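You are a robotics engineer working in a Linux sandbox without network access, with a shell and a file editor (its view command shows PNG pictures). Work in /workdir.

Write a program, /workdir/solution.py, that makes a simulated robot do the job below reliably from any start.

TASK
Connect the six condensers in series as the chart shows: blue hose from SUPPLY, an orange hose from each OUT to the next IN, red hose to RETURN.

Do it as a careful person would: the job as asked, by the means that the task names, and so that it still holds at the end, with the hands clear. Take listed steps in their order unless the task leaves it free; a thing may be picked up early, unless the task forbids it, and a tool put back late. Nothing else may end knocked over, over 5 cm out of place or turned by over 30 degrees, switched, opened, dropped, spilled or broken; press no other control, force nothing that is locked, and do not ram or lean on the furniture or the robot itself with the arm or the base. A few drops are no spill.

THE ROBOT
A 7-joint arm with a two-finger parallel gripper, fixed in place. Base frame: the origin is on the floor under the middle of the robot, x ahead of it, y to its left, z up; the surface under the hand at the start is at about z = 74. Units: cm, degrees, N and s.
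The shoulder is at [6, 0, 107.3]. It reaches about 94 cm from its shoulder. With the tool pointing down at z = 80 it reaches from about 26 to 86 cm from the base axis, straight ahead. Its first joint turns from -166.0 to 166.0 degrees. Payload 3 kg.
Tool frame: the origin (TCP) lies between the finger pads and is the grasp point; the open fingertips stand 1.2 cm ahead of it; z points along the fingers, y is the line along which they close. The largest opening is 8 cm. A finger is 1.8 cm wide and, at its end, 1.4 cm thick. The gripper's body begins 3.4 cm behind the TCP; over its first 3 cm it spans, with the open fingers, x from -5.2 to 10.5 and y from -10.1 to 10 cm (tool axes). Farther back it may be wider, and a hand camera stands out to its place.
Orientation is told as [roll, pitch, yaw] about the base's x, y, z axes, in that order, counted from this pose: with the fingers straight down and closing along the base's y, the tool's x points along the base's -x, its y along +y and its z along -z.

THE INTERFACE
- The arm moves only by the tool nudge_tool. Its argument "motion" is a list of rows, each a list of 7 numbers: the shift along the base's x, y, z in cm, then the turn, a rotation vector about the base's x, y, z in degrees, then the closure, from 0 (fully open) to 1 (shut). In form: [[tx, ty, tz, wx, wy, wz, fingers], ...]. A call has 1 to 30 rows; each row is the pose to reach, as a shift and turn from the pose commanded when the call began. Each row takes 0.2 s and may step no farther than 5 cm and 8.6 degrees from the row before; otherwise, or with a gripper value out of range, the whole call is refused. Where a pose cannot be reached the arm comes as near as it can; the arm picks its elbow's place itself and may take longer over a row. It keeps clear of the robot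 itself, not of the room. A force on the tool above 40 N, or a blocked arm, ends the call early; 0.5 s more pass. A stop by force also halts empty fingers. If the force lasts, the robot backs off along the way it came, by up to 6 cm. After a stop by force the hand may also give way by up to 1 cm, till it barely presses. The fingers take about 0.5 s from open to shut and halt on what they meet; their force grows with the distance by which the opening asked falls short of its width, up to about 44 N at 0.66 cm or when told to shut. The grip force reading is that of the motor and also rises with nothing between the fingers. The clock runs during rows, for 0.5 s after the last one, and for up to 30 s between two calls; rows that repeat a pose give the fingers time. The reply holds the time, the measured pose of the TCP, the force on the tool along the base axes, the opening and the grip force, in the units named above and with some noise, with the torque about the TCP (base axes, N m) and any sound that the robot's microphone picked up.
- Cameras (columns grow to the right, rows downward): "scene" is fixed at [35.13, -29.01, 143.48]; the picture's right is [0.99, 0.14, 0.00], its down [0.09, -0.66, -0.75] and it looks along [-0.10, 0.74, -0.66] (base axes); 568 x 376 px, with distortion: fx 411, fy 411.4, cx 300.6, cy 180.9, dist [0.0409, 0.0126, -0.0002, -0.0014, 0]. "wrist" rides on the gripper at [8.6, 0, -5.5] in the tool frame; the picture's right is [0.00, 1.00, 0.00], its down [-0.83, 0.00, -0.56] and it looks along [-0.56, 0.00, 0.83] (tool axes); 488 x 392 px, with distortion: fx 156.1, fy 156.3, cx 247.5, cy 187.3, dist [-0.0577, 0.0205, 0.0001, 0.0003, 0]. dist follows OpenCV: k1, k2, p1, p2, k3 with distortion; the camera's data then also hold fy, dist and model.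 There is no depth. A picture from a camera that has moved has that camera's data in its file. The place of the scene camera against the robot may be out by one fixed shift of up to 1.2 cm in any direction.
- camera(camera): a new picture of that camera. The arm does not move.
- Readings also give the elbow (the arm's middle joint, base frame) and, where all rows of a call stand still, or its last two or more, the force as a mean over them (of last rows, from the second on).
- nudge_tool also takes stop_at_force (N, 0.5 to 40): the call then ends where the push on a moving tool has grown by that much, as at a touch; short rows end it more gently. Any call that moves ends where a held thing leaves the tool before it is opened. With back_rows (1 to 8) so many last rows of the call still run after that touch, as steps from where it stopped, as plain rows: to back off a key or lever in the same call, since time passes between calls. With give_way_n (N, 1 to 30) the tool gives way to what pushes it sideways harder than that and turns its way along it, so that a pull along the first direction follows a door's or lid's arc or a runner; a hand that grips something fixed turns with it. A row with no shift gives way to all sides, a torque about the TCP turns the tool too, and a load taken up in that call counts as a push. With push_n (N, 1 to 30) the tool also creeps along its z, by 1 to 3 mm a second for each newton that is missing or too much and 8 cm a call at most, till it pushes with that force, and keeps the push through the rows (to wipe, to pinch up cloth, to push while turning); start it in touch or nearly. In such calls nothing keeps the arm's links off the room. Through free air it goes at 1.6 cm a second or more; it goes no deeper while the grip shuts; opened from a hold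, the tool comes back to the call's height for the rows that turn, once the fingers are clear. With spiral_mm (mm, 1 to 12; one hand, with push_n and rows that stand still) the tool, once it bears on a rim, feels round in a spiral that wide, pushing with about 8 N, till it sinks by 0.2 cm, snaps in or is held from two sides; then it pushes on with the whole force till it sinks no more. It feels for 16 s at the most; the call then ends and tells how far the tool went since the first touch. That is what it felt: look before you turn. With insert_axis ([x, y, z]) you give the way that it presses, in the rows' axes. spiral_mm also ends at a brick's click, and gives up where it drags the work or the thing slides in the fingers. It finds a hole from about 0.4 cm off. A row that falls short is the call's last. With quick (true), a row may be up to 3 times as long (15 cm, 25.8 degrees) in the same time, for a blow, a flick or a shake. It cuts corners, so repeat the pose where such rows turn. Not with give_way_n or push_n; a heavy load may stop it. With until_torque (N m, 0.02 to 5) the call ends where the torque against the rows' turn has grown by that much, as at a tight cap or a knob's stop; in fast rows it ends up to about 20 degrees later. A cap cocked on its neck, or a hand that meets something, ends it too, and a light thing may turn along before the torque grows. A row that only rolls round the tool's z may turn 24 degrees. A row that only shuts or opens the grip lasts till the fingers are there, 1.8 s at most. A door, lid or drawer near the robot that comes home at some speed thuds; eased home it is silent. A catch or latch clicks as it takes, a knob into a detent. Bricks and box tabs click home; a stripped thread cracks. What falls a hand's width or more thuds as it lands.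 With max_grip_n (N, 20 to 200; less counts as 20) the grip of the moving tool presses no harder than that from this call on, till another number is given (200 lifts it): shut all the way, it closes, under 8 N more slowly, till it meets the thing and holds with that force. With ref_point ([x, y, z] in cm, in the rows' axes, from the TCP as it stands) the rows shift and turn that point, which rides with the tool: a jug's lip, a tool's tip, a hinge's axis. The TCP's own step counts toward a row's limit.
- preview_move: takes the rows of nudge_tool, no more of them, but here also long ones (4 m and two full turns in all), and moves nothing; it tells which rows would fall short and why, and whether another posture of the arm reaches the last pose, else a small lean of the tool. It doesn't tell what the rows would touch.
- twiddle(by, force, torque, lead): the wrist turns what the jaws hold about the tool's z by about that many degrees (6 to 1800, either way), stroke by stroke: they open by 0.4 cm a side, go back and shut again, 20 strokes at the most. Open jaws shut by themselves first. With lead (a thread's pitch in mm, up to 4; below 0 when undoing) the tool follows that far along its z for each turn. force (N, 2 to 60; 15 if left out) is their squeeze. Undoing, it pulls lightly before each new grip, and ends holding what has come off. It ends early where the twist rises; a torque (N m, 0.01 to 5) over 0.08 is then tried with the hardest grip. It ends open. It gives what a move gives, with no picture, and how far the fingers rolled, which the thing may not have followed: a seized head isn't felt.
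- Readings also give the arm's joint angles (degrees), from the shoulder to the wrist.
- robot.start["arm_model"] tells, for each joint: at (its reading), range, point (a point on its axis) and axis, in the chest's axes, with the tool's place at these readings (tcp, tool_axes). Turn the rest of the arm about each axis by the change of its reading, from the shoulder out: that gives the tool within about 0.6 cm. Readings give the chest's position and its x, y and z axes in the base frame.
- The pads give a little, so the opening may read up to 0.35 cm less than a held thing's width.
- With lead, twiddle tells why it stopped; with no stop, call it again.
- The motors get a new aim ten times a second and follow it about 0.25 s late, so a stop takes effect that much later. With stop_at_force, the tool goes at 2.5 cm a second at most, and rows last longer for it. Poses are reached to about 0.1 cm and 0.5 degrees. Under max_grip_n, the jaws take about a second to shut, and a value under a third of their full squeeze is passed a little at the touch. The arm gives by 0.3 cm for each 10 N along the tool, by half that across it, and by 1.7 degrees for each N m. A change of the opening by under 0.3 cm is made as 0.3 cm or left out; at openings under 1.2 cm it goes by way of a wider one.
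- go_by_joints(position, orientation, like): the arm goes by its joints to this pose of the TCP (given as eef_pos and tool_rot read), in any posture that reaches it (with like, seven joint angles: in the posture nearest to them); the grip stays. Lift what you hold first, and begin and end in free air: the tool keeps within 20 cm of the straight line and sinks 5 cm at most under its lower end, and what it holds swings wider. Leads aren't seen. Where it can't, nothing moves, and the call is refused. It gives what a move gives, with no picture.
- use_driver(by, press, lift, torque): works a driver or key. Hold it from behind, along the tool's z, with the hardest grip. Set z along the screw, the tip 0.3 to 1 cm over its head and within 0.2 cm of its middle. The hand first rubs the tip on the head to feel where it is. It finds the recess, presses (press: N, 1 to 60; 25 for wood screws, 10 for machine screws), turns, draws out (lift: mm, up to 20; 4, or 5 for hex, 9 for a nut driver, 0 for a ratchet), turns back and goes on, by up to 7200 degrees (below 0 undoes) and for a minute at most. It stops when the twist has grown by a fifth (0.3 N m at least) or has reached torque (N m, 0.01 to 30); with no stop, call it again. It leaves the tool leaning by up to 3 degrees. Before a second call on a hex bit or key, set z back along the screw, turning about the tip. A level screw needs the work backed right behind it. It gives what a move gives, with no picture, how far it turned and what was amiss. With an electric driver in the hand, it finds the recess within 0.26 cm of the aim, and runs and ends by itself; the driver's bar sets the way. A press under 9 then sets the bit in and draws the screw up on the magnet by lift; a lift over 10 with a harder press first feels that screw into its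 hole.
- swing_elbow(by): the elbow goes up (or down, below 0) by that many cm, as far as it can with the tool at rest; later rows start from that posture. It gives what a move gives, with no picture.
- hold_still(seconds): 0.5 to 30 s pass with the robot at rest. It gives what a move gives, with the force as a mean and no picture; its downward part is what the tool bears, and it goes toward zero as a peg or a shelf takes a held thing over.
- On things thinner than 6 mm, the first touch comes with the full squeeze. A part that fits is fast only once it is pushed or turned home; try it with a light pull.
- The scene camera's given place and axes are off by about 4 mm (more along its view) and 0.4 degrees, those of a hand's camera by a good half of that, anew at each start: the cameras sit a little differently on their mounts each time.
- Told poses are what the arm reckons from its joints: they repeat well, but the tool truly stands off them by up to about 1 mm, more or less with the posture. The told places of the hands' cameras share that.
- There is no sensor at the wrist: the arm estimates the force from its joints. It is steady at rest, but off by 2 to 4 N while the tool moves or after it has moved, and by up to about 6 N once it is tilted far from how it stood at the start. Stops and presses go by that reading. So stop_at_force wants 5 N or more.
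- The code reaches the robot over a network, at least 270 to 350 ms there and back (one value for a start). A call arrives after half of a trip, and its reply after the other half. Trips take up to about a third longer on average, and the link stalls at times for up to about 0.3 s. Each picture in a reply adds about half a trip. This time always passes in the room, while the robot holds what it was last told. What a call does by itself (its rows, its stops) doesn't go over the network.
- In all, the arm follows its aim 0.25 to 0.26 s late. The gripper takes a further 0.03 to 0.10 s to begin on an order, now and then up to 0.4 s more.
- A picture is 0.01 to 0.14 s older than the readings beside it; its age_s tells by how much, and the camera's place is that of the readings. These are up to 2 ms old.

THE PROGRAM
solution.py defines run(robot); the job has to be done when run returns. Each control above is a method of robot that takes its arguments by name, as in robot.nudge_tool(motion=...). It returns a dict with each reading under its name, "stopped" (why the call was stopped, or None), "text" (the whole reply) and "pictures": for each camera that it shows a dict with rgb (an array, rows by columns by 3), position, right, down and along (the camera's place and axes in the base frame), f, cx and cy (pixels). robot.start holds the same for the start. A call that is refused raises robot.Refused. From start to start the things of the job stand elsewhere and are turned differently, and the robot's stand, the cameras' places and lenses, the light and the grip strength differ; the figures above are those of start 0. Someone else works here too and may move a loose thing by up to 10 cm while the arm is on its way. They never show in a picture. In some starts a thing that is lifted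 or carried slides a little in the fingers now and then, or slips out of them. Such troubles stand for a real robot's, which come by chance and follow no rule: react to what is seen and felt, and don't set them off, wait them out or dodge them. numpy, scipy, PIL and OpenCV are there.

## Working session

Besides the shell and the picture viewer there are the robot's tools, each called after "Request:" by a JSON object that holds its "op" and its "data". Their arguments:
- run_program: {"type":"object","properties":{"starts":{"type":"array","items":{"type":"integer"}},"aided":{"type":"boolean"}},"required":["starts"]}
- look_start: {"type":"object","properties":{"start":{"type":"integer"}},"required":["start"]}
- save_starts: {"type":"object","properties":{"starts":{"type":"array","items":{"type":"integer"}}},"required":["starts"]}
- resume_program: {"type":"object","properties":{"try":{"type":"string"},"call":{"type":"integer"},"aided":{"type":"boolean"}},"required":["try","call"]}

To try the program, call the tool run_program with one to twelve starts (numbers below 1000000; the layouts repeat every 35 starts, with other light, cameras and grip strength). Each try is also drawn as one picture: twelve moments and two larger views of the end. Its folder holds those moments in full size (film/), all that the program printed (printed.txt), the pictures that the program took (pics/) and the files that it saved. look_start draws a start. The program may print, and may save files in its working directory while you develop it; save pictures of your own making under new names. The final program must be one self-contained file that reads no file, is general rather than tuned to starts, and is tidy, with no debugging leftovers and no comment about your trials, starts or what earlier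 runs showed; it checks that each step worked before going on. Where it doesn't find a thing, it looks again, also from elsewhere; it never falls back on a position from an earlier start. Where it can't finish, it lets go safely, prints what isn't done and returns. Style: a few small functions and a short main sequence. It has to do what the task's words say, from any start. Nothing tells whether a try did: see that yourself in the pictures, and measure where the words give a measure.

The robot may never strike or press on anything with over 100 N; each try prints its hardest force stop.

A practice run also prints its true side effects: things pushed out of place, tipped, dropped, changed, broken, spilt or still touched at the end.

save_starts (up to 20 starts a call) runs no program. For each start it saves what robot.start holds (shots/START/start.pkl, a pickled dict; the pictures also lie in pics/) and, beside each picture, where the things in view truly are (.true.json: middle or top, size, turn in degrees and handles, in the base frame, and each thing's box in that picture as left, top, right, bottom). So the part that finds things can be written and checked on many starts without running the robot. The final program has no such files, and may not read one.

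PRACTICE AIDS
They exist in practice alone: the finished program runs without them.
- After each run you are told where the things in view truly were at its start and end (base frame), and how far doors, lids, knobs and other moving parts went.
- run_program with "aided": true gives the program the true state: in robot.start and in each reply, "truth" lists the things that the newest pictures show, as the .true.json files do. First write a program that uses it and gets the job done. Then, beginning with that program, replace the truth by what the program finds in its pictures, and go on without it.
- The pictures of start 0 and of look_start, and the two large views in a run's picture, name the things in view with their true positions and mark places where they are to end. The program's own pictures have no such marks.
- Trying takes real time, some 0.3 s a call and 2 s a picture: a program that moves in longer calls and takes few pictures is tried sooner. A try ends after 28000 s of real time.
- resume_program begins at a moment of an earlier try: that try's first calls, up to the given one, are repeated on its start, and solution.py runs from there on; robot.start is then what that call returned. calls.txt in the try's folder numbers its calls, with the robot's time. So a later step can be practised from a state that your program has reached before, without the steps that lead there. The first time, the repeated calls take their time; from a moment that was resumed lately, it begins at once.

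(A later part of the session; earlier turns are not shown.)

```bash
cd /workdir && cat src/c_see.py
```

```text
def directions(count):
    """Unit vectors spread evenly over the sphere."""
    k = np.arange(count) + 0.5
    z, spin = 1 - 2 * k / count, k * np.pi * (3 - 5 ** 0.5)
    return np.c_[np.sqrt(1 - z * z) * np.cos(spin), np.sqrt(1 - z * z) * np.sin(spin), z]


def behind_manifold(points, eye):
    """Whether the manifold's body hides the points from the eye."""
    ends = (MANIFOLD[:, None] + [[[0.1]], [[-0.1]]] - eye) / (points.reshape(-1, 3) - eye + 1e-9)
    enter, leave = ends.min(0).max(1), ends.max(0).min(1)
    return ((enter < leave) & (enter < 1) & (leave > 0)).reshape(points.shape[:-1])


def hose_likeness(views, colour, points):
    """0..1: how well the points show the hose's colour in all views that see them."""
    total = seen = 0
    for view in views:
        paint = view.sample(view.paint[..., [colour, CLEAR if colour == ORANGE else UNCOVERED]], points)
        weight = paint[..., 1] * ~behind_manifold(points, view.eye)
        total, seen = total + weight * np.log(0.08 + 0.92 * paint[..., 0]), seen + weight
    return np.exp((total + np.log(0.1) * np.maximum(2 - seen, 0)) / np.maximum(seen, 2))


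def coupling_score(views, colour, centres, axes, blur):
    """0..1: how well couplings at these poses match the views, by their colours and outlines."""
    total = seen = 0
    for view in views:
        sight = unit(view.eye - centres)
        facing = np.sum(sight * axes, 1, keepdims=True)
        across = unit(np.cross(axes, sight))
        toward, upward = np.cross(across, axes), np.cross(sight, across)

        def at(rows, flip=1):
            s, r, a = rows[:, 0], rows[:, 1], np.radians(rows[:, 2])
            return (centres[:, None] + s[:, None] * axes[:, None] + (r * np.sin(a))[:, None] * across[:, None]
                    + (r * np.cos(a) * flip)[..., None] * toward[:, None])

        def contrast(points, normal):
            step = view.sample(view.log, points + blur * normal[:, None]) - view.sample(view.log, points - blur * normal[:, None])
            return np.tanh(np.linalg.norm(step, axis=-1) / 0.7)

        paint = view.sample(view.paint, at(FACES))
        sleeve = paint[:, :9, WHITE if colour == ORANGE else colour]
        side, rim = contrast(at(SIDES), across), contrast(at(RIMS, np.where(facing * RIMS[:, 0] > 0, -1, 1)), upward)
        cues = np.c_[sleeve, 1 - paint[:, 9, :3].sum(1).clip(0, 1), paint[:, 10:, colour], side, rim]
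        rough = view.sample(view.log, at(SLEEVE)).reshape(-1, 3, 5, 3).std(2).mean((1, 2))
        match = np.log(0.05 + 0.95 * cues) @ CUE_WEIGHTS / CUE_WEIGHTS.sum() - 0.5 / blur * np.clip(rough - 0.03, 0, 0.2)
        weight = paint[..., CLEAR if colour == ORANGE else UNCOVERED].min(1) * ~behind_manifold(centres, view.eye)
        weight *= (1.05 - facing[:, 0] ** 2) * np.minimum(20 / np.linalg.norm(view.eye - centres, axis=1), 2) ** 2
        total, seen = total + weight * match, seen + weight
    return np.exp((total + np.log(0.1) * 0.1) / (seen + 0.1))


def outline_score(views, centres, axes, blur):
    """How sharp the views' edges are along the outlines of couplings at these poses; `blur` is in pixels."""
    total = seen = 0
    for view in views:
        sight = view.eye - centres
        distance = np.linalg.norm(sight, axis=1)
        across = unit(np.cross(axes, sight))
        toward, upward = np.cross(across, axes), unit(np.cross(sight, across))
        s, x, outer, inner = STEPS.T
        shown = (np.sum(sight * axes, 1, keepdims=True) - s) * s > 0
        front = np.sqrt(outer ** 2 - x ** 2)
        depth = np.where(shown, np.where(abs(x) < inner, np.sqrt(abs(inner ** 2 - x ** 2)), -front), front)
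        tip = TIP[:, :1] * across[:, None] + TIP[:, 1:] * upward[:, None]
        plane_axes = np.stack([axes, across], 1)
        points = centres[:, None] + np.concatenate([FLANKS @ plane_axes, STEPS[:, :2] @ plane_axes + depth[..., None] * toward[:, None],
                                                    1.75 * axes[:, None] + 0.27 * tip], 1)
        normals = np.concatenate([across[:, None].repeat(len(FLANKS), 1), upward[:, None].repeat(len(STEPS), 1), tip], 1)
        normals *= (blur * distance / view.picture["f"])[:, None, None]
        edges = np.linalg.norm(view.sample(view.rgb, points + normals) - view.sample(view.rgb, points - normals), axis=-1)
        middle = centres.mean(0, keepdims=True)
        weight = view.sample(view.paint, middle + [[-1.5], [0], [1.5]] * axes.mean(0))[:, CLEAR].min() * ~behind_manifold(middle, view.eye)[0]
        weight /= distance.mean() ** 2
        total, seen = total + weight * np.log1p(edges / 15).mean(1), seen + weight
    return total / (seen + 1e-9)


def nearest(views, point):
    """The views that show the point, without those from much farther off."""
    ranges = np.array([np.linalg.norm(view.eye - point) + 1000 * (view.sample(view.paint, point[None])[0, CLEAR] == 0) for view in views])
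    return [view for view, far in zip(views, ranges) if far <= max(1.7 * ranges.min(), min(np.sort(ranges)[:4][-1], 40))]


def climb(score, guess, freedom, rounds):
    """The best-scoring pose near the guess; each row of `freedom` is a likely change of its centre and axis."""
    random = np.random.default_rng(0)
    mean, cov = np.zeros(len(freedom)), np.eye(len(freedom))
    for k in range(rounds):
        tries = random.multivariate_normal(mean, cov, 200)
        poses = np.r_[guess.centre, guess.axis] + tries @ freedom
        scores = score(poses[:, :3], unit(poses[:, 3:]), k)
        best = tries[np.argsort(scores)[-24:]]
        mean, cov = best.mean(0), 0.25 * cov + 0.9 * np.cov(best.T)
    return Coupling(guess.colour, guess.centre + mean @ freedom[:, :3], unit(guess.axis + mean @ freedom[:, 3:]), scores.max())


def fit_coupling(views, guess, freedom=np.diag([0.3, 0.3, 0.3, 0.15, 0.15, 0.15])):
    """The pose near the guess that matches a coupling's colours best."""
    views = nearest(views, guess.centre)
    return climb(lambda centres, axes, _: coupling_score(views, guess.colour, centres, axes, 0.15), guess, freedom, 9)


def refine(views, guess, freedom=np.diag([0.15, 0.15, 0.15, 0.1, 0.1, 0.1])):
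    """The pose near the guess at which the outline fits best."""
    views = nearest(views, guess.centre)
    best = climb(lambda centres, axes, k: outline_score(views, centres, axes, max(0.8, 2 - 0.4 * k)), guess, freedom, 14)
    return best._replace(score=guess.score)


def hose_cells(views, colour, low, high, likeness):
    """The points of a grid within a box at which the views show a hose of this colour."""
    grid = np.stack(np.meshgrid(*[np.arange(a, b, 0.35, dtype=np.float32) for a, b in zip(low, high)]), -1).reshape(-1, 3)
    grid = grid[sum(view.sample(view.paint[..., colour].copy(), grid) for view in views) > 1]
    return grid[hose_likeness(views, colour, grid) > likeness]


def find_couplings(views, colour, low, high, known=(), ways=directions(120)):
    """The couplings within a box that point roughly along one of `ways`, best first, but for the known ones."""
    ends = hose_cells(views, colour, low, high, 0.4)
    ends, axes = np.repeat(ends, len(ways), 0), np.tile(ways.astype(np.float32), (len(ends), 1))
    for offset, wanted in ((-1.0, True), (0.75, False)):
        keep = (hose_likeness(views, colour, ends + offset * axes) > 0.35) == wanted
        ends, axes = ends[keep], axes[keep]
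    centres = ends + 2.2 * axes
    keep = (room_clearance(centres, SOLIDS[:3]) > 0.2) & (hose_likeness(views, WHITE if colour == ORANGE else colour, centres) > 0.35)
    centres, axes = centres[keep], axes[keep]
    score = coupling_score(views, colour, centres, axes, 0.28)
    found = list(known)
    for _ in range(30):
        for end in found:
            score[(np.linalg.norm(centres - end.centre, axis=1) < 1.25) & (axes @ end.axis > 0)] = 0
        if score.max(initial=0) < 0.18:
            break
        k = score.argmax()
        end = fit_coupling(views, Coupling(colour, centres[k], axes[k], 0))
        note('found', colour, f1(end.centre, 1), f1(end.axis, 1), f1(end.score)) if end.score > 0.42 else None  # DEBUG
        score[np.linalg.norm(centres - centres[k], axis=1) < 0.9] = 0
        if end.score > 0.48:
            found.append(refine(views, end))
    found.sort(key=lambda c: -c.score)
    return [c for k, c in enumerate(found) if c.score < 1 and all(np.linalg.norm(c.centre - o.centre) > 1.15 for o in found[:k])]


def find_strands(views, colour, low, high, known):
    """Stretches of hose within a box and away from the known points, as couplings that lie along them."""
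    points, ways = hose_cells(views, colour, low, high, 0.6), directions(120)[60:]
    points = points[cKDTree(np.vstack([known, 999 * UP])).query(points)[0] > 1.6]
    fit = np.mean([hose_likeness(views, colour, points[:, None] + along * ways) for along in np.arange(-2, 2.1, 0.8)], 0)
    strands = []
    for k in np.argsort(-fit.max(1, initial=0)):
        if fit[k].max() > 0.6 and all(np.linalg.norm(points[k] - strand.centre) > 1.5 for strand in strands):
            strands.append(Coupling(colour, points[k].astype(float), ways[fit[k].argmax()], fit[k].max()))
    return strands[:25]


def follow_hose(views, start, length):
    """Beam search along the hose from a coupling: the likeliest centre lines of this length and their scores."""
    bends = directions(300)[:30]
    lines, ways, scores = (start.centre - 1.9 * start.axis)[None, None], -start.axis[None], np.zeros(1)
    for _ in range(round(length / STEP)):
        side = unit(np.cross(ways, [0.31, 0.12, 0.94]))
        turned = (bends @ np.stack([side, np.cross(ways, side), ways], 1)).reshape(-1, 3)
        parent = np.repeat(np.arange(len(ways)), len(bends))
        points = lines[parent, -1] + STEP * turned
        total = scores[parent] + np.log(hose_likeness(views, start.colour, points)) - 3 * (1 - np.tile(bends[:, 2], len(ways)))
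        total -= 3 * (points[:, 2] < -PORT_HEIGHT) + 3 * (np.linalg.norm(lines[parent, :-6] - points[:, None], axis=2) < 0.45).any(1)
        order = np.argsort(-total)
        cells = np.round(np.c_[points / 0.45, turned / 0.6])[order].astype(int) @ 1000 ** np.arange(6)
        keep = order[np.sort(np.unique(cells, return_index=True)[1])[:200]]
        lines, ways, scores = np.concatenate([lines[parent[keep]], points[keep, None]], 1), turned[keep], total[keep]
    return lines, scores


def meet(one, other):
    """How well two traced halves of a hose meet (0 is perfect, below that worse), and their joint centre line."""
    (a, score_a), (b, score_b) = one, other
    miss = np.linalg.norm(a[:, None, -1] - b[:, -1], axis=2)
    kink = 1 + unit(a[:, -1] - a[:, -2]) @ unit(b[:, -1] - b[:, -2]).T
    fit = score_a[:, None] + score_b - 2 * miss ** 2 - 8 * kink
    m, n = np.unravel_index(fit.argmax(), fit.shape)
    return fit[m, n] * STEP / HOSE_LENGTH, np.vstack([a[m], b[n, ::-1]])


def join_ends(views, ends):
    """Hoses from couplings of one colour: two ends belong together where their halves of the hose meet."""
    halves = [follow_hose(views, end, HOSE_LENGTH / 2) for end in ends]
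    pairs = [(*meet(halves[i], halves[j]), i, j) for i, j in combinations(range(len(ends)), 2)]
    hoses, single = [], set(range(len(ends)))
    for fit, line, i, j in sorted(pairs, key=lambda p: -p[0]):
        near = np.linalg.norm(ends[i].centre - ends[j].centre) < 6.5
        if (fit > (-2.5 if near else -1.0) or ends[i].colour != ORANGE) and {i, j} <= single:
            hoses.append(Hose(ends[i].colour, [ends[i], ends[j]], line))
            single -= {i, j}
            note('pair', f1(ends[i].centre, 1), f1(ends[j].centre, 1), f1(fit))  # DEBUG
    return hoses + [Hose(ends[i].colour, [ends[i]], follow_hose(views, ends[i], HOSE_LENGTH)[0][0]) for i in single]


def free_ends(views, fixed, posts):
    """Couplings that may be the other end of the hose in port `fixed`, likeliest first."""
    first, u = seated(fixed), PORTS[fixed]
    half, ranked = follow_hose(views, first, HOSE_LENGTH / 2), []
    for ways in np.split(directions(120)[::-1], [40]):
        for end in find_couplings(views, first.colour, [u - 12, -12, -4.7], [u + 13, 6, 7], posts, ways):
            hanging = end.axis[2] < -0.55 and -3.7 < end.centre[2] < 4
            if end.score > (0.5 if hanging else 0.6) and min(np.linalg.norm(end.centre - post.centre) for post in posts) > 1.3:
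                fit, _ = meet(half, follow_hose(views, end, HOSE_LENGTH / 2))
                note('candidate', f1(end.centre - [u, 0, 0], 1), f1(end.axis, 1), f1(end.score), f1(fit), hanging or fit > -0.7)  # DEBUG
                if hanging or fit > -0.7:
                    ranked.append((end.score + 0.03 * max(fit, -3), end))
        if any(end.score > 0.58 for _, end in ranked):
            break
    return [end for _, end in sorted(ranked, key=lambda item: -item[0])]


def look_closer(view, views, target, way):
    """The coupling's pose with a close view added, or None if it is no longer there."""
    slack = np.eye(3) - 0.7 * np.outer(way, way)
    near = fit_coupling([view], target, np.kron(np.diag([0.15, 0.05]), slack))
    seen = refine([view, *views], target)
    note('close', f1(target.centre), f1(target.axis), '->', f1(seen.centre), f1(seen.axis), f1(near.centre), f1(near.score))  # DEBUG
    if near.score < min(target.score - 0.2, 0.6):
        return None
    return seen if angle(near.centre - view.eye, seen.centre - view.eye) < 2 else near


def in_hand(views, at, frame, held, trust):
    """The held coupling's pose in the tool frame, as the views show it; `trust` weighs the pose believed so far."""
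    for view in views:
        view.eye, view.axes = views[-1].eye, views[-1].axes
    guess, side = held._replace(centre=at + frame @ held.centre, axis=frame @ held.axis), frame[:, 1]
    normal = np.cross(side, guess.axis)

    def score(centres, axes, k):
        off = centres - guess.centre
        surprise = np.log1p(np.c_[off @ guess.axis / 0.3, off @ normal / 0.25, axes @ normal / 0.1] ** 2).sum(1) + (off @ side / 0.2) ** 2
        return (outline_score(views, centres, axes, max(0.8, 1.4 - 0.3 * k))
                + 0.7 * coupling_score(views, held.colour, centres, axes, 0.15) - trust * surprise)

    tries = np.array(list(product(np.arange(-1.2, 1.21, 0.1), np.arange(-0.6, 1.01, 0.2), np.radians(range(-20, 21, 5)))))
    centres, axes = guess.centre + tries[:, :2] @ [guess.axis, normal], unit(guess.axis + tries[:, 2:] * normal)
    k = score(centres, axes, 0).argmax()
    freedom = np.block([[np.array([0.12 * guess.axis, 0.2 * normal, 0.1 * side]), np.zeros((3, 3))], [np.zeros(3), 0.08 * normal]])
    best = climb(score, guess._replace(centre=centres[k], axis=axes[k]), freedom, 9)
    seen = held._replace(centre=(best.centre - at) @ frame, axis=best.axis @ frame)
    note('in hand', f1(held.centre), f1(held.axis), '->', f1(seen.centre), f1(pitch_of(seen)), len(views) + trust)  # DEBUG
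    return seen


def seated(port):
    """The coupling that belongs in a port, as it stands when it has clicked home."""
    return Coupling(BLUE if port < 2 else ORANGE if port < 12 else RED, np.array([PORTS[port], 0, 1.1]), -UP, 1)


def port_state(views, port):
    """True if a coupling is seen to sit all the way down in the port, False if not, None if the views don't tell."""
    views = nearest(views, seated(port).centre)
    fit = fit_coupling(views, seated(port), np.diag([0.06, 0.06, 0.35, 0.03, 0.03, 0]))
    fit = refine(views, fit, np.diag([0.06, 0.06, 0.15, 0.03, 0.03, 0]))
    off = fit.centre - seated(port).centre
    hole = any(spot_port(view, port, 0.3) is not None for view in views)
    note('seat', port, f1(off), hole, f1(fit.score))  # DEBUG
    if fit.score > (0.58 if hole else 0.45) and np.linalg.norm(off) < 0.3:
        return True
    return False if hole or fit.score > 0.55 and off[2] > 0.45 else None
```

```bash
cd /workdir && cat src/d_plan.py
```

```text
def hand_points(opening):
    """Points on the outside of the hand and wrist, in the tool frame."""
    fingers = [(x, side * (opening / 2 + y), z) for x in (-0.9, 0.9) for side in (-1, 1)
               for y, z in ((0, 1.2), (1.4, 1.2), (1.6, 0), (0, 0), (2.5, -3))]
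    body = [(x * side, y, z) for x, z in ((2.6, -3.7), (2.9, -7), (3.2, -10)) for side in (-1, 1) for y in range(-10, 11, 2)]
    box = list(product([-5.2], (-3, 0, 3), (-4.8, -6.5, -8.3)))
    camera = [(x, y, z) for x, z in ((5, -6), (7.1, -6.2), (9.5, -5.2), (11, -7.1), (9, -8.5)) for y in (-1.3, 1.3)]
    wrist = [(r * np.cos(a), r * np.sin(a), z) for r, z in ((4.5, -11), (5, -15), (6, -20), (6, -25)) for a in np.arange(12) * np.pi / 6]
    return np.array(fingers + body + box + camera + wrist)


def room_clearance(points, solids=SOLIDS):
    """Distance from each point to the table and what stands on it, below zero inside."""
    beyond = np.maximum(solids[:, 0] - points[..., None, :], points[..., None, :] - solids[:, 1])
    return (np.linalg.norm(np.maximum(beyond, 0), axis=-1) + np.minimum(beyond.max(-1), 0)).min(-1)


def hose_balls(hoses, own=None):
    """Hoses and their couplings as rows of x, y, z, radius and how much it matters to touch them."""
    lines = [(*point, 0.3, 0.15 if hose is own else 1) for hose in hoses for point in hose.line]
    ends = [(*(end.centre + along * end.axis), radius, 1) for hose in hoses for end in hose.ends
            for along, radius in ((-1.5, 0.42), (-0.7, 0.65), (0, 0.65), (0.7, 0.65), (1.7, 0.25))]
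    return np.reshape(lines + ends, (-1, 5))


def post_balls(ports):
    """Plugged couplings with the stiff start of their hoses, as obstacles."""
    return hose_balls([Hose(post.colour, [post], post.centre + np.outer([2.5, 3.3], UP)) for post in map(seated, ports)])


def crowding(grasp, balls):
    """How deeply the fingers would run into hoses on their way in, or pinch them, plus a little for the hand's body."""
    way = np.arange(0, 3, 0.6)[:, None, None] * grasp.way
    x, y, z = np.moveaxis((balls[:, :3] - grasp.point + way) @ grasp.frame, -1, 0)
    depth = np.minimum.reduce([0.9 - abs(x), 1.2 - z, z + 3.4, grasp.opening / 2 + 1.4 - 0.25 * np.minimum(z - 1.2, 0) - abs(y)]) + balls[:, 3]
    between = abs(y) + balls[:, 3] < grasp.opening / 2
    depth[1:][between[1:]] = -1
    pressed = (z[0] < -3.4) & (z[0] > -10) & (abs(x[0]) < 3.5) & (abs(y[0]) < 10)
    return (np.clip(depth + 0.15, 0, 1) * balls[:, 4]).max(initial=0) + 0.004 * pressed.sum()


def upright(end):
    """The pose that the fingers are set to for a coupling: one that leans on its tip, they stand upright."""
    (x, y, z), low = end.axis, end.centre[2] < -2
    if z > (-0.65 if low else -0.8):
        return end
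    return end._replace(centre=np.maximum(end.centre, [-99, -99, -2.75]), axis=unit([0.3 * x, min(y, 0.1) if low else y, z]))


def plan_grasps(target, balls, tilts, back=0.65, rolls=range(-90, 91, 15), skew=0):
    """Ways to take a coupling with the fingers at these angles to its axis, best first; they may be turned by `skew` about the vertical."""
    own = np.linalg.norm(np.cross(balls[:, :3] - target.centre, target.axis), axis=1) < 0.5
    balls = balls[~(own & (abs((balls[:, :3] - target.centre) @ target.axis + 0.5) < 3))]
    centre, axis = upright(target).centre, turn(UP, skew) @ upright(target).axis
    natural = -UP + np.array([0, 0.6, 0]) * abs(axis[2])
    grasps = []
    for roll, tilt in product(rolls, tilts):
        way = turn(axis, roll) @ unit(natural - (natural @ axis) * axis)
        sin, cos = np.sin(np.radians(tilt)), np.cos(np.radians(tilt))
        z, x = axis * cos + way * sin, axis * sin - way * cos
        frame, edge = np.c_[x, np.cross(z, x), z], 1.2 * sin + 0.9 * abs(cos)
        wider = 3 * max(abs(target.axis @ frame[:, 1]) - 0.2, 0)
        for depth, needed in ((1.2, 0.15), (0.9, 0.15), (0.6, -0.3 if way[2] < -0.8 else -0.05)):
            point = centre - back * axis + (depth - edge) * way
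            hand = point + hand_points(2.6 + wider) @ frame.T
            room = np.r_[room_clearance(hand[:20]), room_clearance(hand[20:], np.vstack([SOLIDS, POSTS]))]
            if room[:20].min() > needed and room[20:].min() > 0.6:
                break
        else:
            continue
        cost = (abs(roll) / 90) ** 2 + 0.2 * (1.2 - depth) + 0.1 * tilts.index(tilt) + 0.3 * ramp(room[20:].min(), 1.5, 0.6) + abs(skew) / 70
        cost += ramp(angle(z, -UP), 50, 70) + ramp(abs(np.degrees(np.arctan2(frame[1, 1], -frame[0, 1]))), 40, 140)
        for opening, shift in ((2.6, 0), (2.0, 0), (2.4, -0.35), (2.4, 0.35)):
            grasp = Grasp(0, point + shift * frame[:, 1], frame, way, opening + wider, depth < 0.7)
            grasps.append(grasp._replace(cost=cost + 0.1 * (opening < 2.5) + 4 * crowding(grasp, balls)))
    return sorted(grasps, key=lambda g: g.cost)


def coiled(hose):
    """Whether a hose lies curled up in a ring."""
    return np.linalg.norm(hose.line - np.mean([end.centre for end in hose.ends], 0), axis=1).max() < 8


def in_the_way(hose, port):
    """Whether a loose hose reaches up to where the hose of this pair of ports will hang."""
    return (abs(hose.line - [PORTS[port] + 2.5, 0, 4]) < [6.5, 7.5, 6.5]).all(1).any()


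def curl(hose, end):
    """1 if the hose, seen from above, bends to the left on its way from this coupling, else -1."""
    line = hose.line[::1 if end is hose.ends[0] else -1] - end.centre
    return 1 if np.cross(line[:-1], line[1:])[:, 2].sum() > 0 else -1


def is_left(hose, end):
    """Whether a coupling has its partner on its right when its tip points at the robot."""
    for other in hose.ends:
        if other is not end:
            return np.cross(end.axis + other.axis, other.centre - end.centre)[2] > 0
    return curl(hose, end) < 0


def lies_over(upper, lower):
    offsets = upper.line[:, None] - lower.line
    return ((np.linalg.norm(offsets[..., :2], axis=2) < 0.7) & (offsets[..., 2] > 0.2)).any()


def pinches(places, balls):
    """Grasps by which a hose could be carried, best first; `places` pairs a cost with a coupling or a stretch of hose."""
    found = []
    for cost, place in places:
        place = place._replace(axis=place.axis * (-1 if place.axis[1] + place.axis[2] > 0.5 else 1))
        grasps = plan_grasps(place, balls, [90, 75, 60, 45], 0, (0, -20, 20))[:1]
        if not grasps or grasps[0].cost > 0.7:
            grasps += [grasp for skew in (-35, 35) for grasp in plan_grasps(place, balls, [90, 70, 50], 0, [0], skew)[:1]]
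        found += [(grasp._replace(cost=grasp.cost + cost), place) for grasp in sorted(grasps, key=lambda g: g.cost)[:1]]
    return sorted(found, key=lambda item: item[0].cost)


def handles(hose, balls):
    """Grasps by which a hose on the table could be dragged, best first, each with the place that it takes."""
    places = [(0.2 * is_left(hose, end), end) for end in hose.ends]
    for k in range(2, len(hose.line) - 2, 2):
        tangent = unit(hose.line[k - 1] - hose.line[k + 1])
        if abs(tangent[2]) < 0.5:
            places.append((1.2 + 0.08 * min(k, len(hose.line) - k), Coupling(hose.colour, hose.line[k] + [0, 0, 0.3], tangent, 0)))
    return pinches(places, balls)


def free_place(hose, end, others, avoid):
    """The turn about one coupling and the shift that lay the hose where that coupling is easy to take."""
    heading = np.degrees(np.arctan2(end.axis[0], -end.axis[1]))
    shape, taken = hose_balls([hose])[:, :3] - end.centre, cKDTree(np.vstack([hose_balls(others)[:, :2], [999, 999]]))
    blue = cKDTree([other.centre[:2] for some in others for other in some.ends if other.colour == BLUE] + [[999, 999]])
    best = (np.inf,)
    for new, u, n in product(range(-45, 46, 15), np.arange(-6, 57, 1.5), (-16.5, -18, -20, -22, -24)):
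        spin, goal = turn(UP, new - heading), np.array([u, n, end.centre[2]])
        points = shape @ spin.T + goal
        cost = 3 * ramp(taken.query(goal[:2])[0], 3.8, 1.5) + 0.08 * ramp(taken.query(points[:, :2])[0], 2.5, 0.5).sum()
        cost += 4 * ramp(blue.query(points[:, :2])[0].min(), 4, 1.5) + 0.3 * ramp(points[:, 1] + 3 * (points[:, 2] > -2.5), -6, -3).sum()
        cost += 0.3 * (ramp(points[:, 1], -25, -27) + ramp(abs(points[:, 0] - 26), 33, 36)).sum()
        cost += 0.1 * abs(u - end.centre[0]) + 0.04 * (end.centre[1] - n) + 0.2 * max(n - end.centre[1], 0)
        cost += 0.004 * abs(new - heading) + 0.012 * abs(new) + sum(1.5 * ramp(np.linalg.norm(goal - spot), 7, 3) for spot in avoid)
        best = min(best, (cost, new - heading, *(goal - end.centre)))
    note('free place', f1(best))  # DEBUG
    return turn(UP, best[1]), np.array(best[2:])
```

```bash
cd /workdir && cat src/e_act.py src/z_debug.py
```

```text
def locate(arm):
    """The manifold's rough frame from the first pictures, or else from new ones taken elsewhere; None if it is not seen."""
    bench, point, frame = find_manifold(arm.robot.start["pictures"].values()), arm.at, arm.frame
    for spin in (turn(UP, degrees) for degrees in (0, -30, 20)):
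        if bench is None:
            arm.go((spin @ point + 10 * UP, spin @ frame), rest=1)
            bench = find_manifold([arm.robot.camera(camera=name)["pictures"][name] for name in ("scene", "wrist")])
    return bench


def set_up(arm):
    """Find the manifold and calibrate the wrist camera on its ports; True if that worked."""
    bench = locate(arm)
    if bench is None:
        return False
    arm.bench = bench
    arm.go(np.r_[arm.at[:2], max(arm.at[2], 22)], opening=1.3)
    arm.cross((np.array([24, -16, 20.0]), hand_frame(0)))
    for shift in (0, 3, -3):
        views = [arm.look_from([u + shift, -15, 14], hand_frame(-10)) for u in (8, 24, 40)]
        arm.bench = find_manifold([view.picture for view in views]) or arm.bench
        for u, n, z, pitch, yaw in ((40, -5, 12, 5, 25), (34, -3, 11, 46, 0), (12, -3, 11, 46, 0), (8, -5, 12, 5, -25)):
            views.append(arm.look_from([u + shift, n, z], hand_frame(pitch, yaw)))
        fit = calibrate(views, arm.bench)
        if fit is not None:
            arm.bench, arm.mount = fit
            return True
    return False


def survey(arm, colours):
    """The hoses of these colours that lie loose, and the views that show them."""
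    stations = [([u, -14 - 3 * (k % 2), 13], hand_frame(-12 + 18 * (k % 2))) for k, u in enumerate(range(-5, 56, 12))]
    stations = stations[::-1] if arm.at[0] > 25 else stations
    arm.travel(*stations[0], opening=1.3)
    views = [arm.look_from(*station) for station in stations]
    ends = [find_couplings(views, colour, [-18, -33, -4.7], [68, -3, -1]) for colour in colours]
    return [hose for some in ends for hose in join_ends(views, some)], views


def view_ports(arm, left, right):
    """Views of the ports between two places on the manifold: from the front, well to both sides, and from above."""
    low = [([u, -10.5, 7.5], hand_frame(44)) for u in np.linspace(left - 12, right + 13, round((right - left) / 9) + 4)]
    high = [([u + 6, -10.5, 13], hand_frame(10)) for u in np.arange(right, left - 1, -12)]
    arm.travel(*low[0], opening=1.3)
    return [arm.look_from(*station) for station in low + high]


def pitch_of(held):
    return np.degrees(np.arctan2(held.axis[0], held.axis[2]))


def tip_of(held):
    return held.centre + 2.02 * held.axis


def close_in(arm, grasp):
    """Go in to a grasp, the last stretch by feel; False if something was in the way."""
    if not (arm.go((grasp.point - 1.8 * grasp.way, grasp.frame), step=1.3, rest=1)
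            and arm.go(grasp.point - 0.6 * grasp.way, step=0.5, stop_at_force=12)):
        return False
    if not grasp.on_table:
        arm.go(grasp.point, step=0.3, stop_at_force=8)
    elif not arm.go(grasp.point + 0.5 * grasp.way, step=0.1, stop_at_force=6):
        note('touch', f1((arm.at - grasp.point) @ grasp.way))  # DEBUG
        arm.go(arm.at - 0.1 * grasp.way, rest=1)
    return True


def let_go(arm, way, opening):
    """Open the fingers and back out."""
    arm.go(opening=opening, rest=2)
    arm.go(arm.at - 2 * way, arm.at - 8 * way, step=1.5)


def held_as(arm, end):
    """A coupling between the shut fingers, in the tool frame."""
    return end._replace(centre=(end.centre - arm.at) @ arm.frame * [1, 0, 1], axis=unit(end.axis @ arm.frame * [1, 0, 1]))


def firm(held):
    """Whether a coupling lies in the fingers well enough to be plugged in."""
    return 22 < pitch_of(held) < 63 and tip_of(held) @ held.axis > 1.95 and np.cross(held.axis, held.centre)[1] > -1.3


def follow(grasp, target, seen):
    """The grasp that was planned for a coupling, moved to where it is seen now."""
    target, seen = upright(target), upright(seen)
    spin = Rotation.align_vectors([seen.axis], [target.axis])[0].as_matrix()
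    return grasp._replace(point=seen.centre + spin @ (grasp.point - target.centre), frame=spin @ grasp.frame, way=spin @ grasp.way)


def take(arm, target, balls, views):
    """Grasp a coupling for plugging, after a close look if there are views of it; True if it is held."""
    grasp = next((g for g in plan_grasps(target, balls, TILTS)[:24:3] if g.cost < 3 and arm.reaches(g.point, g.frame)), None)
    note('grasp', grasp and (f1(grasp.cost), f1(grasp.point), f1(grasp.frame[:, 2]), f1(grasp.way), f1(grasp.opening), grasp.on_table))  # DEBUG
    if grasp is None or not arm.travel(grasp.point - 7 * grasp.way, grasp.frame, opening=grasp.opening):
        return False
    seen = None
    if arm.go((grasp.point - 3 * grasp.way, grasp.frame), step=1.5, rest=1):
        seen = look_closer(arm.look(), views, target, grasp.way) if views else target
    if seen is not None:
        grasp = follow(grasp, target, seen)
    for again in (True, False) if seen is not None else ():
        if not (close_in(arm, grasp) and arm.grip()):
            break
        arm.held = held = held_as(arm, seen)
        note('held', f1(held.centre), f1(held.axis))  # DEBUG
        if target.centre[2] > -1.5:
            return True
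        arm.held = in_hand([arm.look(hide_hand=False)], arm.at, arm.frame, held, 0.03)
        slid = (arm.held.centre - held.centre) @ held.axis
        if firm(arm.held) and (slid > -0.25 or not again):
            return True
        arm.go(opening=grasp.opening, rest=1)
        grasp, seen = grasp._replace(point=grasp.point + 1.2 * slid * seen.axis), seen._replace(centre=seen.centre + 1.2 * slid * seen.axis)
    let_go(arm, grasp.way, grasp.opening)
    return False


def drag(arm, hose, hoses, avoid):
    """Drag a hose to a free place on the table, drawing its ends apart on the last stretch."""
    grasps = handles(hose, hose_balls(hoses, hose))[:6]
    for grasp, place in grasps[len(avoid) // 2:] + grasps[:len(avoid) // 2]:
        end = min(hose.ends, key=lambda end: np.linalg.norm(end.centre - place.centre))
        spin, shift = free_place(hose, end, [other for other in hoses if other is not hose], avoid)
        goal, frame = end.centre + shift + spin @ (grasp.point - end.centre), spin @ grasp.frame
        if not (arm.reaches(grasp.point, grasp.frame) and arm.reaches(goal, frame)):
            continue
        note('drag', f1(grasp.cost), f1(place.centre), f1(place.score), f1(goal), f1(grasp.opening))  # DEBUG
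        if (arm.travel(grasp.point + 8 * UP, grasp.frame, opening=grasp.opening) and close_in(arm, grasp)
                and arm.go(opening=0, max_grip_n=20) and arm.gap > 0.3):
            goal[2] = arm.at[2] - max(place.centre[2] - LYING, 0)
            apart = spin @ np.cross(UP, end.axis) * curl(hose, end) * 1.5 * np.clip(6 - np.linalg.norm(hose.line[0] - hose.line[-1]), 0, 3 + len(avoid))
            lift = (3 + 4 * (len(avoid) % 2)) * UP
            arm.go(arm.at + lift + UP, (goal - apart + lift, frame), goal - apart + 3 * UP, goal + 0.8 * UP, step=1.5)
            arm.go(goal + 0.1 * UP, step=0.5, stop_at_force=6)
        let_go(arm, -UP, max(2.2, arm.gap + 0.8))
        return


def tip_at(held, point, yaw, pitch=None):
    """The hand's pose that brings the held coupling's tip to a point, upright unless a pitch is given."""
    frame = hand_frame(min(pitch_of(held), 54) if pitch is None else pitch, yaw)
    return np.array(point, float) - frame @ tip_of(held), frame


def at_port(port, yaw, height=1.75):
    """The hand's pose for holding a coupling that stands in a port."""
    return turn(UP, yaw) @ [0, -0.65, height] + [PORTS[port], 0, 0], hand_frame(48, yaw)


def inspect(arm, port, yaw, height, twice):
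    """See how the coupling lies in the fingers: over the port, and first before the blue manifold if `twice`."""
    views, over, held = [], [PORTS[port], 0, height], arm.held
    if twice:
        front = [PORTS[[port, port ^ 1]].mean(), -9, height]
        arm.go(tip_at(held, over, yaw), tip_at(held, front, yaw), tip_at(held, [*front[:2], 1.5], yaw, 12), step=2.0, rest=2)
        views.append(arm.look(hide_hand=False))
        arm.go(tip_at(held, front, yaw), step=2.0)
    arm.go(tip_at(held, over, yaw), step=1.2, rest=2)
    views.append(arm.look(hide_hand=False))
    arm.held = in_hand(views, arm.at, arm.frame, held, 0.04 if twice else 0.1)


def find_hole(arm, touch, frame, yaw):
    """Set the tip down around the place where the port should be, till it sinks in; True if it did."""
    clicks = arm.clicks
    for felt, offset in enumerate(POKES @ turn(UP, yaw).T[:2]):
        spot = touch + offset
        if not arm.go((spot + 0.5 * UP, frame), step=0.3, rest=1) or np.linalg.norm(arm.at - spot) > 0.9:
            return False
        arm.press(spot - 0.6 * UP, frame)
        note('poke', f1(offset), f1(arm.at - touch))  # DEBUG
        sunk = touch[2] - arm.at[2]
        if sunk > 0.17 and arm.clicks == clicks:
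            if not arm.press(spot - 1.3 * UP, frame) or touch[2] - arm.at[2] > sunk + 0.13 or felt and sunk > 0.23:
                return True
        if arm.clicks > clicks:
            return True
        touch = touch + np.clip(0.03 - sunk, -0.4, 0.5) * UP
        arm.go(touch + offset + 0.5 * UP, step=0.4)
    return False


def push_home(arm, port, yaw, clicks):
    """Push on into the port till there is one more click; if the coupling sticks, take it higher up and rock it."""
    pushes = [(0.55, 0)]
    for again in (True, True, False):
        for deeper, rock in pushes:
            point, frame = arm.aim or (arm.at, arm.frame)
            rocked = turn(frame[:, 1], -rock) @ frame
            point = point + (frame - rocked) @ tip_of(arm.held) - min(deeper, point[2] - 0.55) * UP
            if arm.clicks > clicks or not arm.press(point, rocked):
                break
        arm.go(arm.at - 0.15 * UP, step=0.4)
        if arm.clicks > clicks or not again or arm.gap < 0.9:
            return
        note('EV regrip')  # DEBUG
        arm.go(opening=1.7, rest=1)
        arm.go(at_port(port, yaw, 2.4), step=0.3, rest=1)
        if not arm.grip():
            return
        arm.held = held_as(arm, seated(port)._replace(centre=np.array([PORTS[port], 0, 1.6])))
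        pushes = [(1.1, 0), (0.35, 0), (0.1, 4), (0.1, -8), (0.1, 8)]


def plug(arm, port, yaw, height):
    """Bring the held coupling over the port at this height, feel for the hole and push; True once it has clicked home."""
    for again in (False, True):
        inspect(arm, port, yaw, height, again)
        if arm.gap < 0.9 or again and not firm(arm.held):
            break
        touch, frame = tip_at(arm.held, [PORTS[port], 0, 0], yaw, min(pitch_of(arm.held) + 1, 58))
        clicks, pops = arm.clicks, arm.pops
        arm.go((touch + UP, frame), step=1.0)
        if find_hole(arm, touch, frame, yaw):
            push_home(arm, port, yaw, clicks)
        if arm.clicks - clicks > arm.pops - pops:
            return True
        arm.go(arm.at + 1.8 * UP, step=0.5)
    return False


def lay_down(arm, spot):
    """Carry a hose away from the manifold and put it on the table, tips toward the robot."""
    frame = hand_frame(pitch_of(arm.held) - 90)
    point = np.r_[spot, LYING + 0.3] - frame @ arm.held.centre
    arm.go(np.r_[arm.at[:2], max(arm.at[2], 12)], np.array([arm.at[0], -14, max(arm.at[2], 12)]), step=2.0)
    arm.go((point + [0, 4, 14], frame), point + [0, 3, 6], step=2.5)
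    arm.go(point, step=1.0, stop_at_force=8)
    let_go(arm, -UP, max(2.4, arm.gap + 1))


def plug_first(arm, port, yaw):
    """Plug in a hose that hangs by one end, coming in low so that the free end trails toward the robot."""
    u = PORTS[port] if port % 2 else min(PORTS[port] + 2.5, 43.5)
    way = [(np.clip(arm.at[0], 0, 50), -14, 11), (u, -12, 11), (u, -9, 8), (u, -9, 1.2), (u, -2, 1.2)]
    poses = [tip_at(arm.held, point, yaw) for point in way]
    return (arm.go(np.r_[arm.at[:2], max(arm.at[2], 6)], step=2.0) and arm.cross(*poses[:2], step=2.5)
            and arm.go(*poses[2:], step=1.5) and plug(arm, port, yaw, 1.2))


def spin_in_port(arm, port, yaw):
    """Turn the coupling in a port by one stroke of the hand, which starts and ends at this yaw."""
    arm.go(opening=2.0, rest=1)
    arm.go(at_port(port, yaw - 25 * np.sign(yaw)), rest=1)
    arm.go(opening=0, max_grip_n=20)
    arm.go(*[at_port(port, yaw - left * np.sign(yaw)) for left in (20, 15, 10, 5, 0)])


def leave_port(arm, yaw):
    """Let go of a plugged coupling whose hose hangs over the hand, clear of its left neighbour."""
    arm.go(opening=1.9, rest=2)
    arm.go(arm.at + 0.4 * UP, arm.at + turn(UP, yaw) @ [0.5, 0, 0.4], opening=2.9, rest=1)
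    let_go(arm, turn(UP, yaw) @ unit([0, 1, -0.15]), 2.9)


class Job:
    """The ports that are plugged, and what has been tried for the next one."""

    def __init__(self, arm):
        self.arm, self.plugged, self.tried, self.spot = arm, set(), [], np.array([24.0, -19])
        self.misses = self.resets = 0

    def tried_near(self, ends):
        return [spot for spot in self.tried if any(np.linalg.norm(end.centre - spot) < 1.5 for end in ends)]

    def choose(self, hoses, port):
        """The hose to work on next, and its coupling if that can be taken for plugging as it lies."""
        choices = []
        for hose in (hose for hose in hoses if hose.colour == seated(port).colour):
            balls, failures = hose_balls(hoses, hose), len(self.tried_near(hose.ends))
            base = 0.8 * (len(hose.ends) < 2) + failures + 0.03 * hose.ends[0].centre[0] - in_the_way(hose, port)
            base += 0.6 * any(lies_over(other, hose) for other in hoses if other is not hose)
            base += hardness(hose)  # DEBUG
            choices.append((base + 1.8 + min([grasp.cost for grasp, _ in handles(hose, balls)] + [9]), hose, None))
            for end in hose.ends:
                left = is_left(hose, end)
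                doubt = 4 * max(0.62 - end.score, 0) + len(self.tried_near([end]))
                doubt += 2 * left if coiled(hose) else 0.4 * (left == self.resets // 2 % 2)
                for grasp in plan_grasps(end, balls, TILTS, rolls=[0])[:1] if failures < 3 else []:
                    if grasp.cost + doubt < 1.3 + 0.2 * len(self.tried) and self.arm.reaches(grasp.point, grasp.frame):
                        choices.append((base + grasp.cost + doubt, hose, end))
        note('choices', [(f1(c[0]), c[2] is not None, f1((c[2] or c[1].ends[0]).centre, 0)) for c in choices])  # DEBUG
        return min(choices, key=lambda choice: choice[0])[1:]

    def start_hose(self, port):
        """Plug one end of a loose hose into this pair of ports, or clear the way for that."""
        arm, colour = self.arm, seated(port).colour
        hoses, views = survey(arm, {seated(k).colour for k in range(len(PORTS)) if k not in self.plugged})
        if not any(hose.colour == colour for hose in hoses):
            if not self.fetch(colour, views, [-15, -33, -4.6], [65, -4.5, -2.5]):
                self.fetch_stray(colour, 0, PORTS[-1])
            return
        hose, end = self.choose(hoses, port)
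        hindering = [other for other in hoses if other is not hose and len(self.tried) < 3 and in_the_way(other, port)]
        if hindering or end is None:
            hose = (hindering + [hose])[0]
            drag(arm, hose, hoses, self.tried_near(hose.ends))
            self.tried.append(hose.ends[0].centre)
            return
        self.tried.append(end.centre)
        if take(arm, end, hose_balls(hoses, hose), views):
            self.spot = np.clip(end.centre[:2], [0, -22], [52, -17])
            self.seat(port + (not is_left(hose, end)), 4 * coiled(hose))

    def seat(self, port, strokes):
        """Plug in the held end of a loose hose; strokes of spin then swing its free end to the front and a coil to the back."""
        arm, self.misses = self.arm, 0
        yaw = ((-25, 40) if strokes else (-10, 8))[port % 2]
        note('EV p%d%s' % (port, '@' * strokes))  # DEBUG
        if plug_first(arm, port, yaw):
            self.plugged.add(port)
            for _ in range(strokes):
                spin_in_port(arm, port, yaw)
            leave_port(arm, yaw)
        elif arm.gap > 0.3:
            lay_down(arm, self.spot)
        elif arm.at[1] > -10:
            let_go(arm, unit([0, 1, -0.15]), 2.4)
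            self.fetch_stray(seated(port).colour, PORTS[port], PORTS[port])

    def finish_hose(self, port):
        """Plug the free end of the hose in the pair's other port into this one, or else pull that hose out again."""
        arm, middle = self.arm, PORTS[[port, port ^ 1]].mean()
        views = view_ports(arm, middle + self.misses, middle + self.misses)
        ends = free_ends(views, port ^ 1, [seated(k) for k in self.plugged])
        if ends and take(arm, ends[0], post_balls(self.plugged), views):
            arm.go(arm.at + max(4 - arm.at[2], 1.5) * UP, step=1.5)
            if plug(arm, port, 0, 2.0):
                self.plugged.add(port)
                self.tried, self.resets = [], 0
            elif arm.gap > 0.9:
                arm.go(tip_at(arm.held, [PORTS[port], -5.5, 2], 0), tip_at(arm.held, [PORTS[port], -5.5, -1.5], 0, 30), step=1.0)
            let_go(arm, unit([0, 1, -0.15]), 2.0)
        self.misses += 1 if ends else 2
        if port not in self.plugged and self.misses > 2 and not arm.pops:
            self.unplug(port ^ 1)

    def pinch_and_lift(self, grasp, height, force):
        """Shut the fingers on what is at the grasp and lift it with no more than this force; True if it came along."""
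        arm = self.arm
        if arm.travel(grasp.point - 7 * grasp.way, grasp.frame, opening=grasp.opening) and close_in(arm, grasp):
            if (arm.grip() or arm.gap > 0.3) and arm.go(arm.at + height * UP, step=0.6, stop_at_force=force, max_grip_n=200):
                return True
        let_go(arm, grasp.way, max(2.4, arm.gap + 1))
        return False

    def unplug(self, port):
        """Pull the plugged end out again: by turns to come in anew from the front, and to begin over from the table."""
        note('EV unplug')  # DEBUG
        arm, self.resets = self.arm, self.resets + 1
        grasp = plan_grasps(seated(port), post_balls(self.plugged - {port}), TILTS)[0]
        if self.pinch_and_lift(grasp, 9, 28):
            self.plugged.discard(port)
            arm.pops = max(arm.pops - 1, 0)
            arm.held = held_as(arm, seated(port)._replace(centre=seated(port).centre + 9 * UP))
            if self.resets % 2 and arm.gap < 1.35:
                self.seat(port, 2)
            else:
                lay_down(arm, self.spot)

    def fetch(self, colour, views, low, high):
        """Pinch a stretch of loose hose within a box and lay it on the open table; True if one was tried."""
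        known = [follow_hose(views, seated(k), HOSE_LENGTH / 2)[0][0] for k in self.plugged]
        strands = find_strands(views, colour, low, high, np.reshape(known, (-1, 3)))
        grasps = pinches([(2 * (1 - strand.score) + len(self.tried_near([strand])), strand) for strand in strands], post_balls(self.plugged))
        note('EV fetch%d' % len(grasps), [(f1(s.centre, 0), f1(s.score)) for _, s in grasps[:1]])  # DEBUG
        for grasp, strand in grasps[:5]:
            if grasp.cost < 3 and self.arm.reaches(grasp.point, grasp.frame):
                self.tried.append(strand.centre)
                self.arm.held = Coupling(colour, np.array([0.2, 0, 0.7]), unit([1, 0, 1]), 0)
                if self.pinch_and_lift(grasp, 18, 7):
                    lay_down(self.arm, self.spot)
                return True
        return False

    def fetch_stray(self, colour, left, right):
        """Bring a loose hose that lies on or behind the manifold back to the table."""
        return self.fetch(colour, view_ports(self.arm, left, right), [left - 12, -3.5, 1.2 if colour == BLUE else 0], [right + 14, 7, 10])

    def check(self):
        """Strike out the ports whose couplings have come out; after a pop, feel for those that the views leave in doubt."""
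        arm = self.arm
        views = view_ports(arm, 0, PORTS[max(self.plugged)])
        states = {port: port_state(views, port) for port in sorted(self.plugged, reverse=True)}
        lost = {port for port, state in states.items() if state is False}
        for port in (port for port, state in states.items() if state is None):
            if len(lost) < arm.pops:
                if not take(arm, seated(port), post_balls(self.plugged), []):
                    lost.add(port)
                else:
                    let_go(arm, unit([0, 1, -0.15]), 2.0)
        note('EV lost%s' % sorted(lost))  # DEBUG
        self.plugged -= lost
        arm.pops = self.misses = 0

    def work(self):
        """Take the next step; False once all ports are plugged and seen to be."""
        if self.plugged and (self.arm.pops or len(self.plugged) == len(PORTS)):
            self.check()
        if len(self.plugged) == len(PORTS):
            return False
        port = min(set(range(len(PORTS))) - self.plugged)
        note('LINK', port) if not self.tried and port ^ 1 not in self.plugged else None  # DEBUG
        if port ^ 1 in self.plugged:
            self.finish_hose(port)
        else:
            self.start_hose(port)
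        return True


def run(robot):
    arm = Arm(robot)
    if not set_up(arm):
        print("Nothing is connected: the manifold was not found.")
        return
    job = Job(arm)
    for _ in range(70):
        if not job.work():
            break
    arm.travel([24, -16, 16], hand_frame(10))
    missing = [name for port, name in enumerate(PORT_NAMES) if port not in job.plugged]
    print("Not connected: " + ", ".join(missing) if missing else "All hoses are connected.")


import pickle, time
LOG = []
def f1(v, k=2): return np.round(np.asarray(v, float), k).tolist()
def note(*a):
    with open('trace.txt', 'a') as f:
        print('#', *a, file=f)
def trace(arm, goal):
    r = arm.reply; e = np.linalg.norm(arm.at - goal[0]); a = np.degrees(Rotation.from_matrix(arm.frame @ goal[1].T).magnitude())
    force = np.array(r.get("mean force", r["wrist_force"])) @ arm.bench.axes
    with open('trace.txt', 'a') as f:
        print('t', r['time_s'], f1(arm.at), 'e %.2f %.1f' % (e, a), 'F', np.round(force).astype(int).tolist(), 'g', r['finger_gap'], round(r['grasp_force']), 'q', np.round(r['joint angles']).astype(int).tolist(), r.get('heard') or '', r['stopped'] or '', file=f)
def keep(arm, shot):
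    p = shot['pictures']['wrist']
    LOG.append(dict(position=np.array(p['position']), truth=shot.get('truth'), origin=arm.bench.origin, yaw=arm.bench.yaw, mount=arm.mount, at=arm.at, frame=arm.frame, gap=arm.reply['finger_gap'], t=arm.reply['time_s']))
    pickle.dump(LOG, open('log.pkl', 'wb'))
    note('pic', len(LOG) - 1, 'wall %d' % (time.time() - T0))
    if time.time() - T0 > CAP:
        raise TimeoutError
def hardness(hose):
    mid = np.mean([e.centre for e in hose.ends], 0)
    return HARD * np.linalg.norm(hose.line - mid, axis=1).max()
T0, CAP, HARD = time.time(), 1500, 0.7
_run = run
def run(robot):
    try:
        _run(robot)
    except TimeoutError:
        print('cap')
```

```bash
cd /workdir && cat exp4.py; echo -----; cat t23.py; echo ----; cat mkexp.py; echo; cat mk.sh; cat ed.py; ls; nproc
```

```text
def extent(h):
    return np.linalg.norm(h.line - np.mean([e.centre for e in h.ends], 0), axis=1).max()

def _run(robot):
    arm = Arm(robot)
    set_up(arm)
    tried = []
    for k in range(3):
        hoses, views = survey(arm, {ORANGE, BLUE, RED})
        hose = min([h for h in hoses if h.colour == ORANGE and len(h.ends) == 2], key=extent)
        end = min(hose.ends, key=lambda e: is_left(hose, e))
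        others = hose_balls([h for h in hoses if h is not hose])
        g = plan_grasps(end, others, TILTS, rolls=[0])[:1]
        note('EV coil', f1(extent(hose)), f1(end.centre), f1(end.axis), g and f1(g[0].cost))
        if g and g[0].cost < 0.6 and end.centre[1] < -15.5 and arm.reaches(g[0].point, g[0].frame) or k == 2:
            break
        drag(arm, hose, hoses, tried)
        tried.append(end.centre)
    home = end
    for name, skew, back, tilt, slant in (('base', 0, .65, 48, 0), ('s25', 25, .5, 48, 0), ('arc', 0, .65, 48, .35), ('s35', 35, .65, 48, 0), ('s-25', -25, .5, 48, 0),
                                          ('s15t54', 15, .4, 54, 0), ('thread', 0, .65, 48, 1.0), ('s25b', 25, .65, 44, 0)):
        u, n, _ = home.centre
        arm.travel([u - 7, n + 2, 12], hand_frame(-5), opening=1.3)
        views = [arm.look_from([u + du, n + dn, 12], hand_frame(-5)) for du, dn in ((-7, 2), (0, 6), (8, 2))]
        ends = find_couplings(views, ORANGE, home.centre - [4, 4, 0.8], home.centre + [4, 5, 1.5])
        if not ends:
            note('EV none')
            continue
        end = min(ends, key=lambda e: np.linalg.norm(e.centre - home.centre))
        grasps = [g for g in plan_grasps(end, np.zeros((0, 5)), [tilt], back, [0], skew) if g.opening > 2.5]
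        if not grasps or not arm.reaches(grasps[0].point, grasps[0].frame):
            note('EV infeasible', name)
            continue
        grasp = grasps[0]
        arm.travel(grasp.point - 7 * grasp.way, grasp.frame, opening=grasp.opening)
        fwd = unit(grasp.frame[:, 2] * [1, 1, 0]) * slant
        arm.go((grasp.point - 5 * (grasp.way + fwd), grasp.frame), step=1.5, rest=1)
        seen = look_closer(arm.look(), views, end, grasp.way) or end
        grasp = follow(grasp, end, seen)
        if slant:
            arm.go((grasp.point - 0.5 * (grasp.way + fwd), grasp.frame), step=0.6, stop_at_force=12)
            arm.go(grasp.point - 0.2 * grasp.way, step=0.3, stop_at_force=8)
            if not arm.go(grasp.point + 0.5 * grasp.way, step=0.1, stop_at_force=6):
                arm.go(arm.at - 0.1 * grasp.way, rest=1)
        else:
            close_in(arm, grasp)
        arm.look()
        ok = arm.grip()
        held = held_as(arm, seen)
        got = in_hand([arm.look(hide_hand=False)], arm.at, arm.frame, held, 0.03)
        note('EV RES', name, ok, arm.gap, 'slid %.2f' % ((got.centre - held.centre) @ held.axis), 'out %.2f' % (tip_of(got) @ got.axis), f1(got.centre), f1(pitch_of(got)), firm(got), len(LOG) - 1)
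        if ok:
            spin = Rotation.align_vectors([home.axis * [1, 1, 0]], [arm.frame @ got.axis * [1, 1, 0]])[0].as_matrix()
            frame = spin @ arm.frame
            goal = home.centre - frame @ got.centre
            goal[2] = arm.at[2]
            arm.go(arm.at + 2 * UP, (goal + 2 * UP, frame), goal + 0.1 * UP, step=0.8)
        arm.go(opening=2.4, rest=2)
        arm.go(arm.at - 4 * arm.frame[:, 2] if slant > .5 else arm.at + 2 * UP, arm.at + 9 * UP, step=1.5)
    arm.travel([24, -16, 16], hand_frame(10))
-----
from off import *
def shift_of(views, reach=1.5):
    seen=[(v,k,spot_port(v,k,reach)) for v in views for k in range(14) if np.linalg.norm([PORTS[k],0,0]-v.eye)<32]
    seen=[s for s in seen if s[2] is not None]
    if len(seen)<3: return len(seen),None
    mid=np.mean([PORTS[k] for _,k,_ in seen])
    f=lambda x: np.concatenate([v.pixels(np.array([PORTS[k]+x[0],x[1]+x[2]*(PORTS[k]-mid),0]))-s for v,k,s in seen]+[[x[2]*30]])
    r=least_squares(f,np.zeros(3),loss='soft_l1',f_scale=.5)
    return len(seen),f1(r.x*[1,1,57]),f1(np.median(abs(r.fun)))
for s in (4,8,12,18,1,0):
    L,bench,view=getrun(f'runs/023_start{s}')
    for i in range(7,len(L)-5):
        if abs(L[i]['at'][2]-7.5)<.3 and abs(L[i-1]['at'][2]-7.5)>.3:
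            t=time.time(); print(s,i,'ports',shift_of([view(k) for k in range(i,i+5)]),round(time.time()-t,1))
        if abs(L[i]['at'][2]-13)<.3 and all(abs(L[i+k]['at'][2]-13)<.3 and L[i+k]['at'][1]<-13 for k in range(6)) and i>7:
            print(s,i,'survey',shift_of([view(k) for k in range(i,i+6)]))
----
import sys,pickle,glob
d,exp=sys.argv[1:3]
L=pickle.load(open(d+'/log.pkl','rb'))
src=''.join(open(f).read() for f in sorted(glob.glob('src/[a-z]_*.py')))
src+='\nORIGIN,YAW,MOUNT=%r,%r,%r\n'%(L[-1]['origin'].tolist(),float(L[-1]['yaw']),L[-1]['mount'].tolist())
open('solution.py','w').write(src+open(exp).read())

cat src/[a-y]_*.py src/z_debug.py > solution.py && python3 -c "import solution"
def sub(path, pairs):
    s=open(path).read()
    for a,b in pairs:
        assert s.count(a)==1,(path,a,s.count(a))
        s=s.replace(a,b)
    open(path,'w').write(s)
def block(path, start, end, new):
    s=open(path).read()
    i=s.index(start); j=s.index(end,i+1) if end else len(s)
    open(path,'w').write(s[:i]+new+s[j:])
base.py
benches.pkl
cl.py
cq.py
ds.py
ds2.py
ds3.py
ds4.py
ds5.py
ds6.py
e1.py
e2.py
e3.py
e4.py
e5.py
e6.py
ed.py
ef.py
ef2.py
ef3.py
ef4.py
ef5.py
ev.sh
exp1.py
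exp2.py
exp3.py
exp4.py
f2.py
fake.py
hoses.pkl
hv.py
ih.py
inhand.pkl
kin.py
lib.py
m1.py
m2.py
m3.py
m4.py
mk.sh
mkexp.py
off.py
ov.py
p.out
pb.py
pf.py
pics
ports.pkl
psets.pkl
pv.sh
runs
sheet.py
shots
sm.py
solution.py
sp.py
src
src_015
src_016
src_017
src_018
src_020
src_023
start0
sv.py
sv2.py
sw.py
sz.py
t1.py
t10.py
t11.py
t12.pkl
t12.py
t13.py
t14.py
t15.py
t16.py
t17.py
t18.py
t19.py
t2.py
t20.py
t21.py
t22.py
t23.py
t3.py
t4.py
t5.py
t6.py
t7.py
t8.py
t9.py
tab.pkl
tr.sh
v
z.py
zc.py
zp.py
zq.py
2
```

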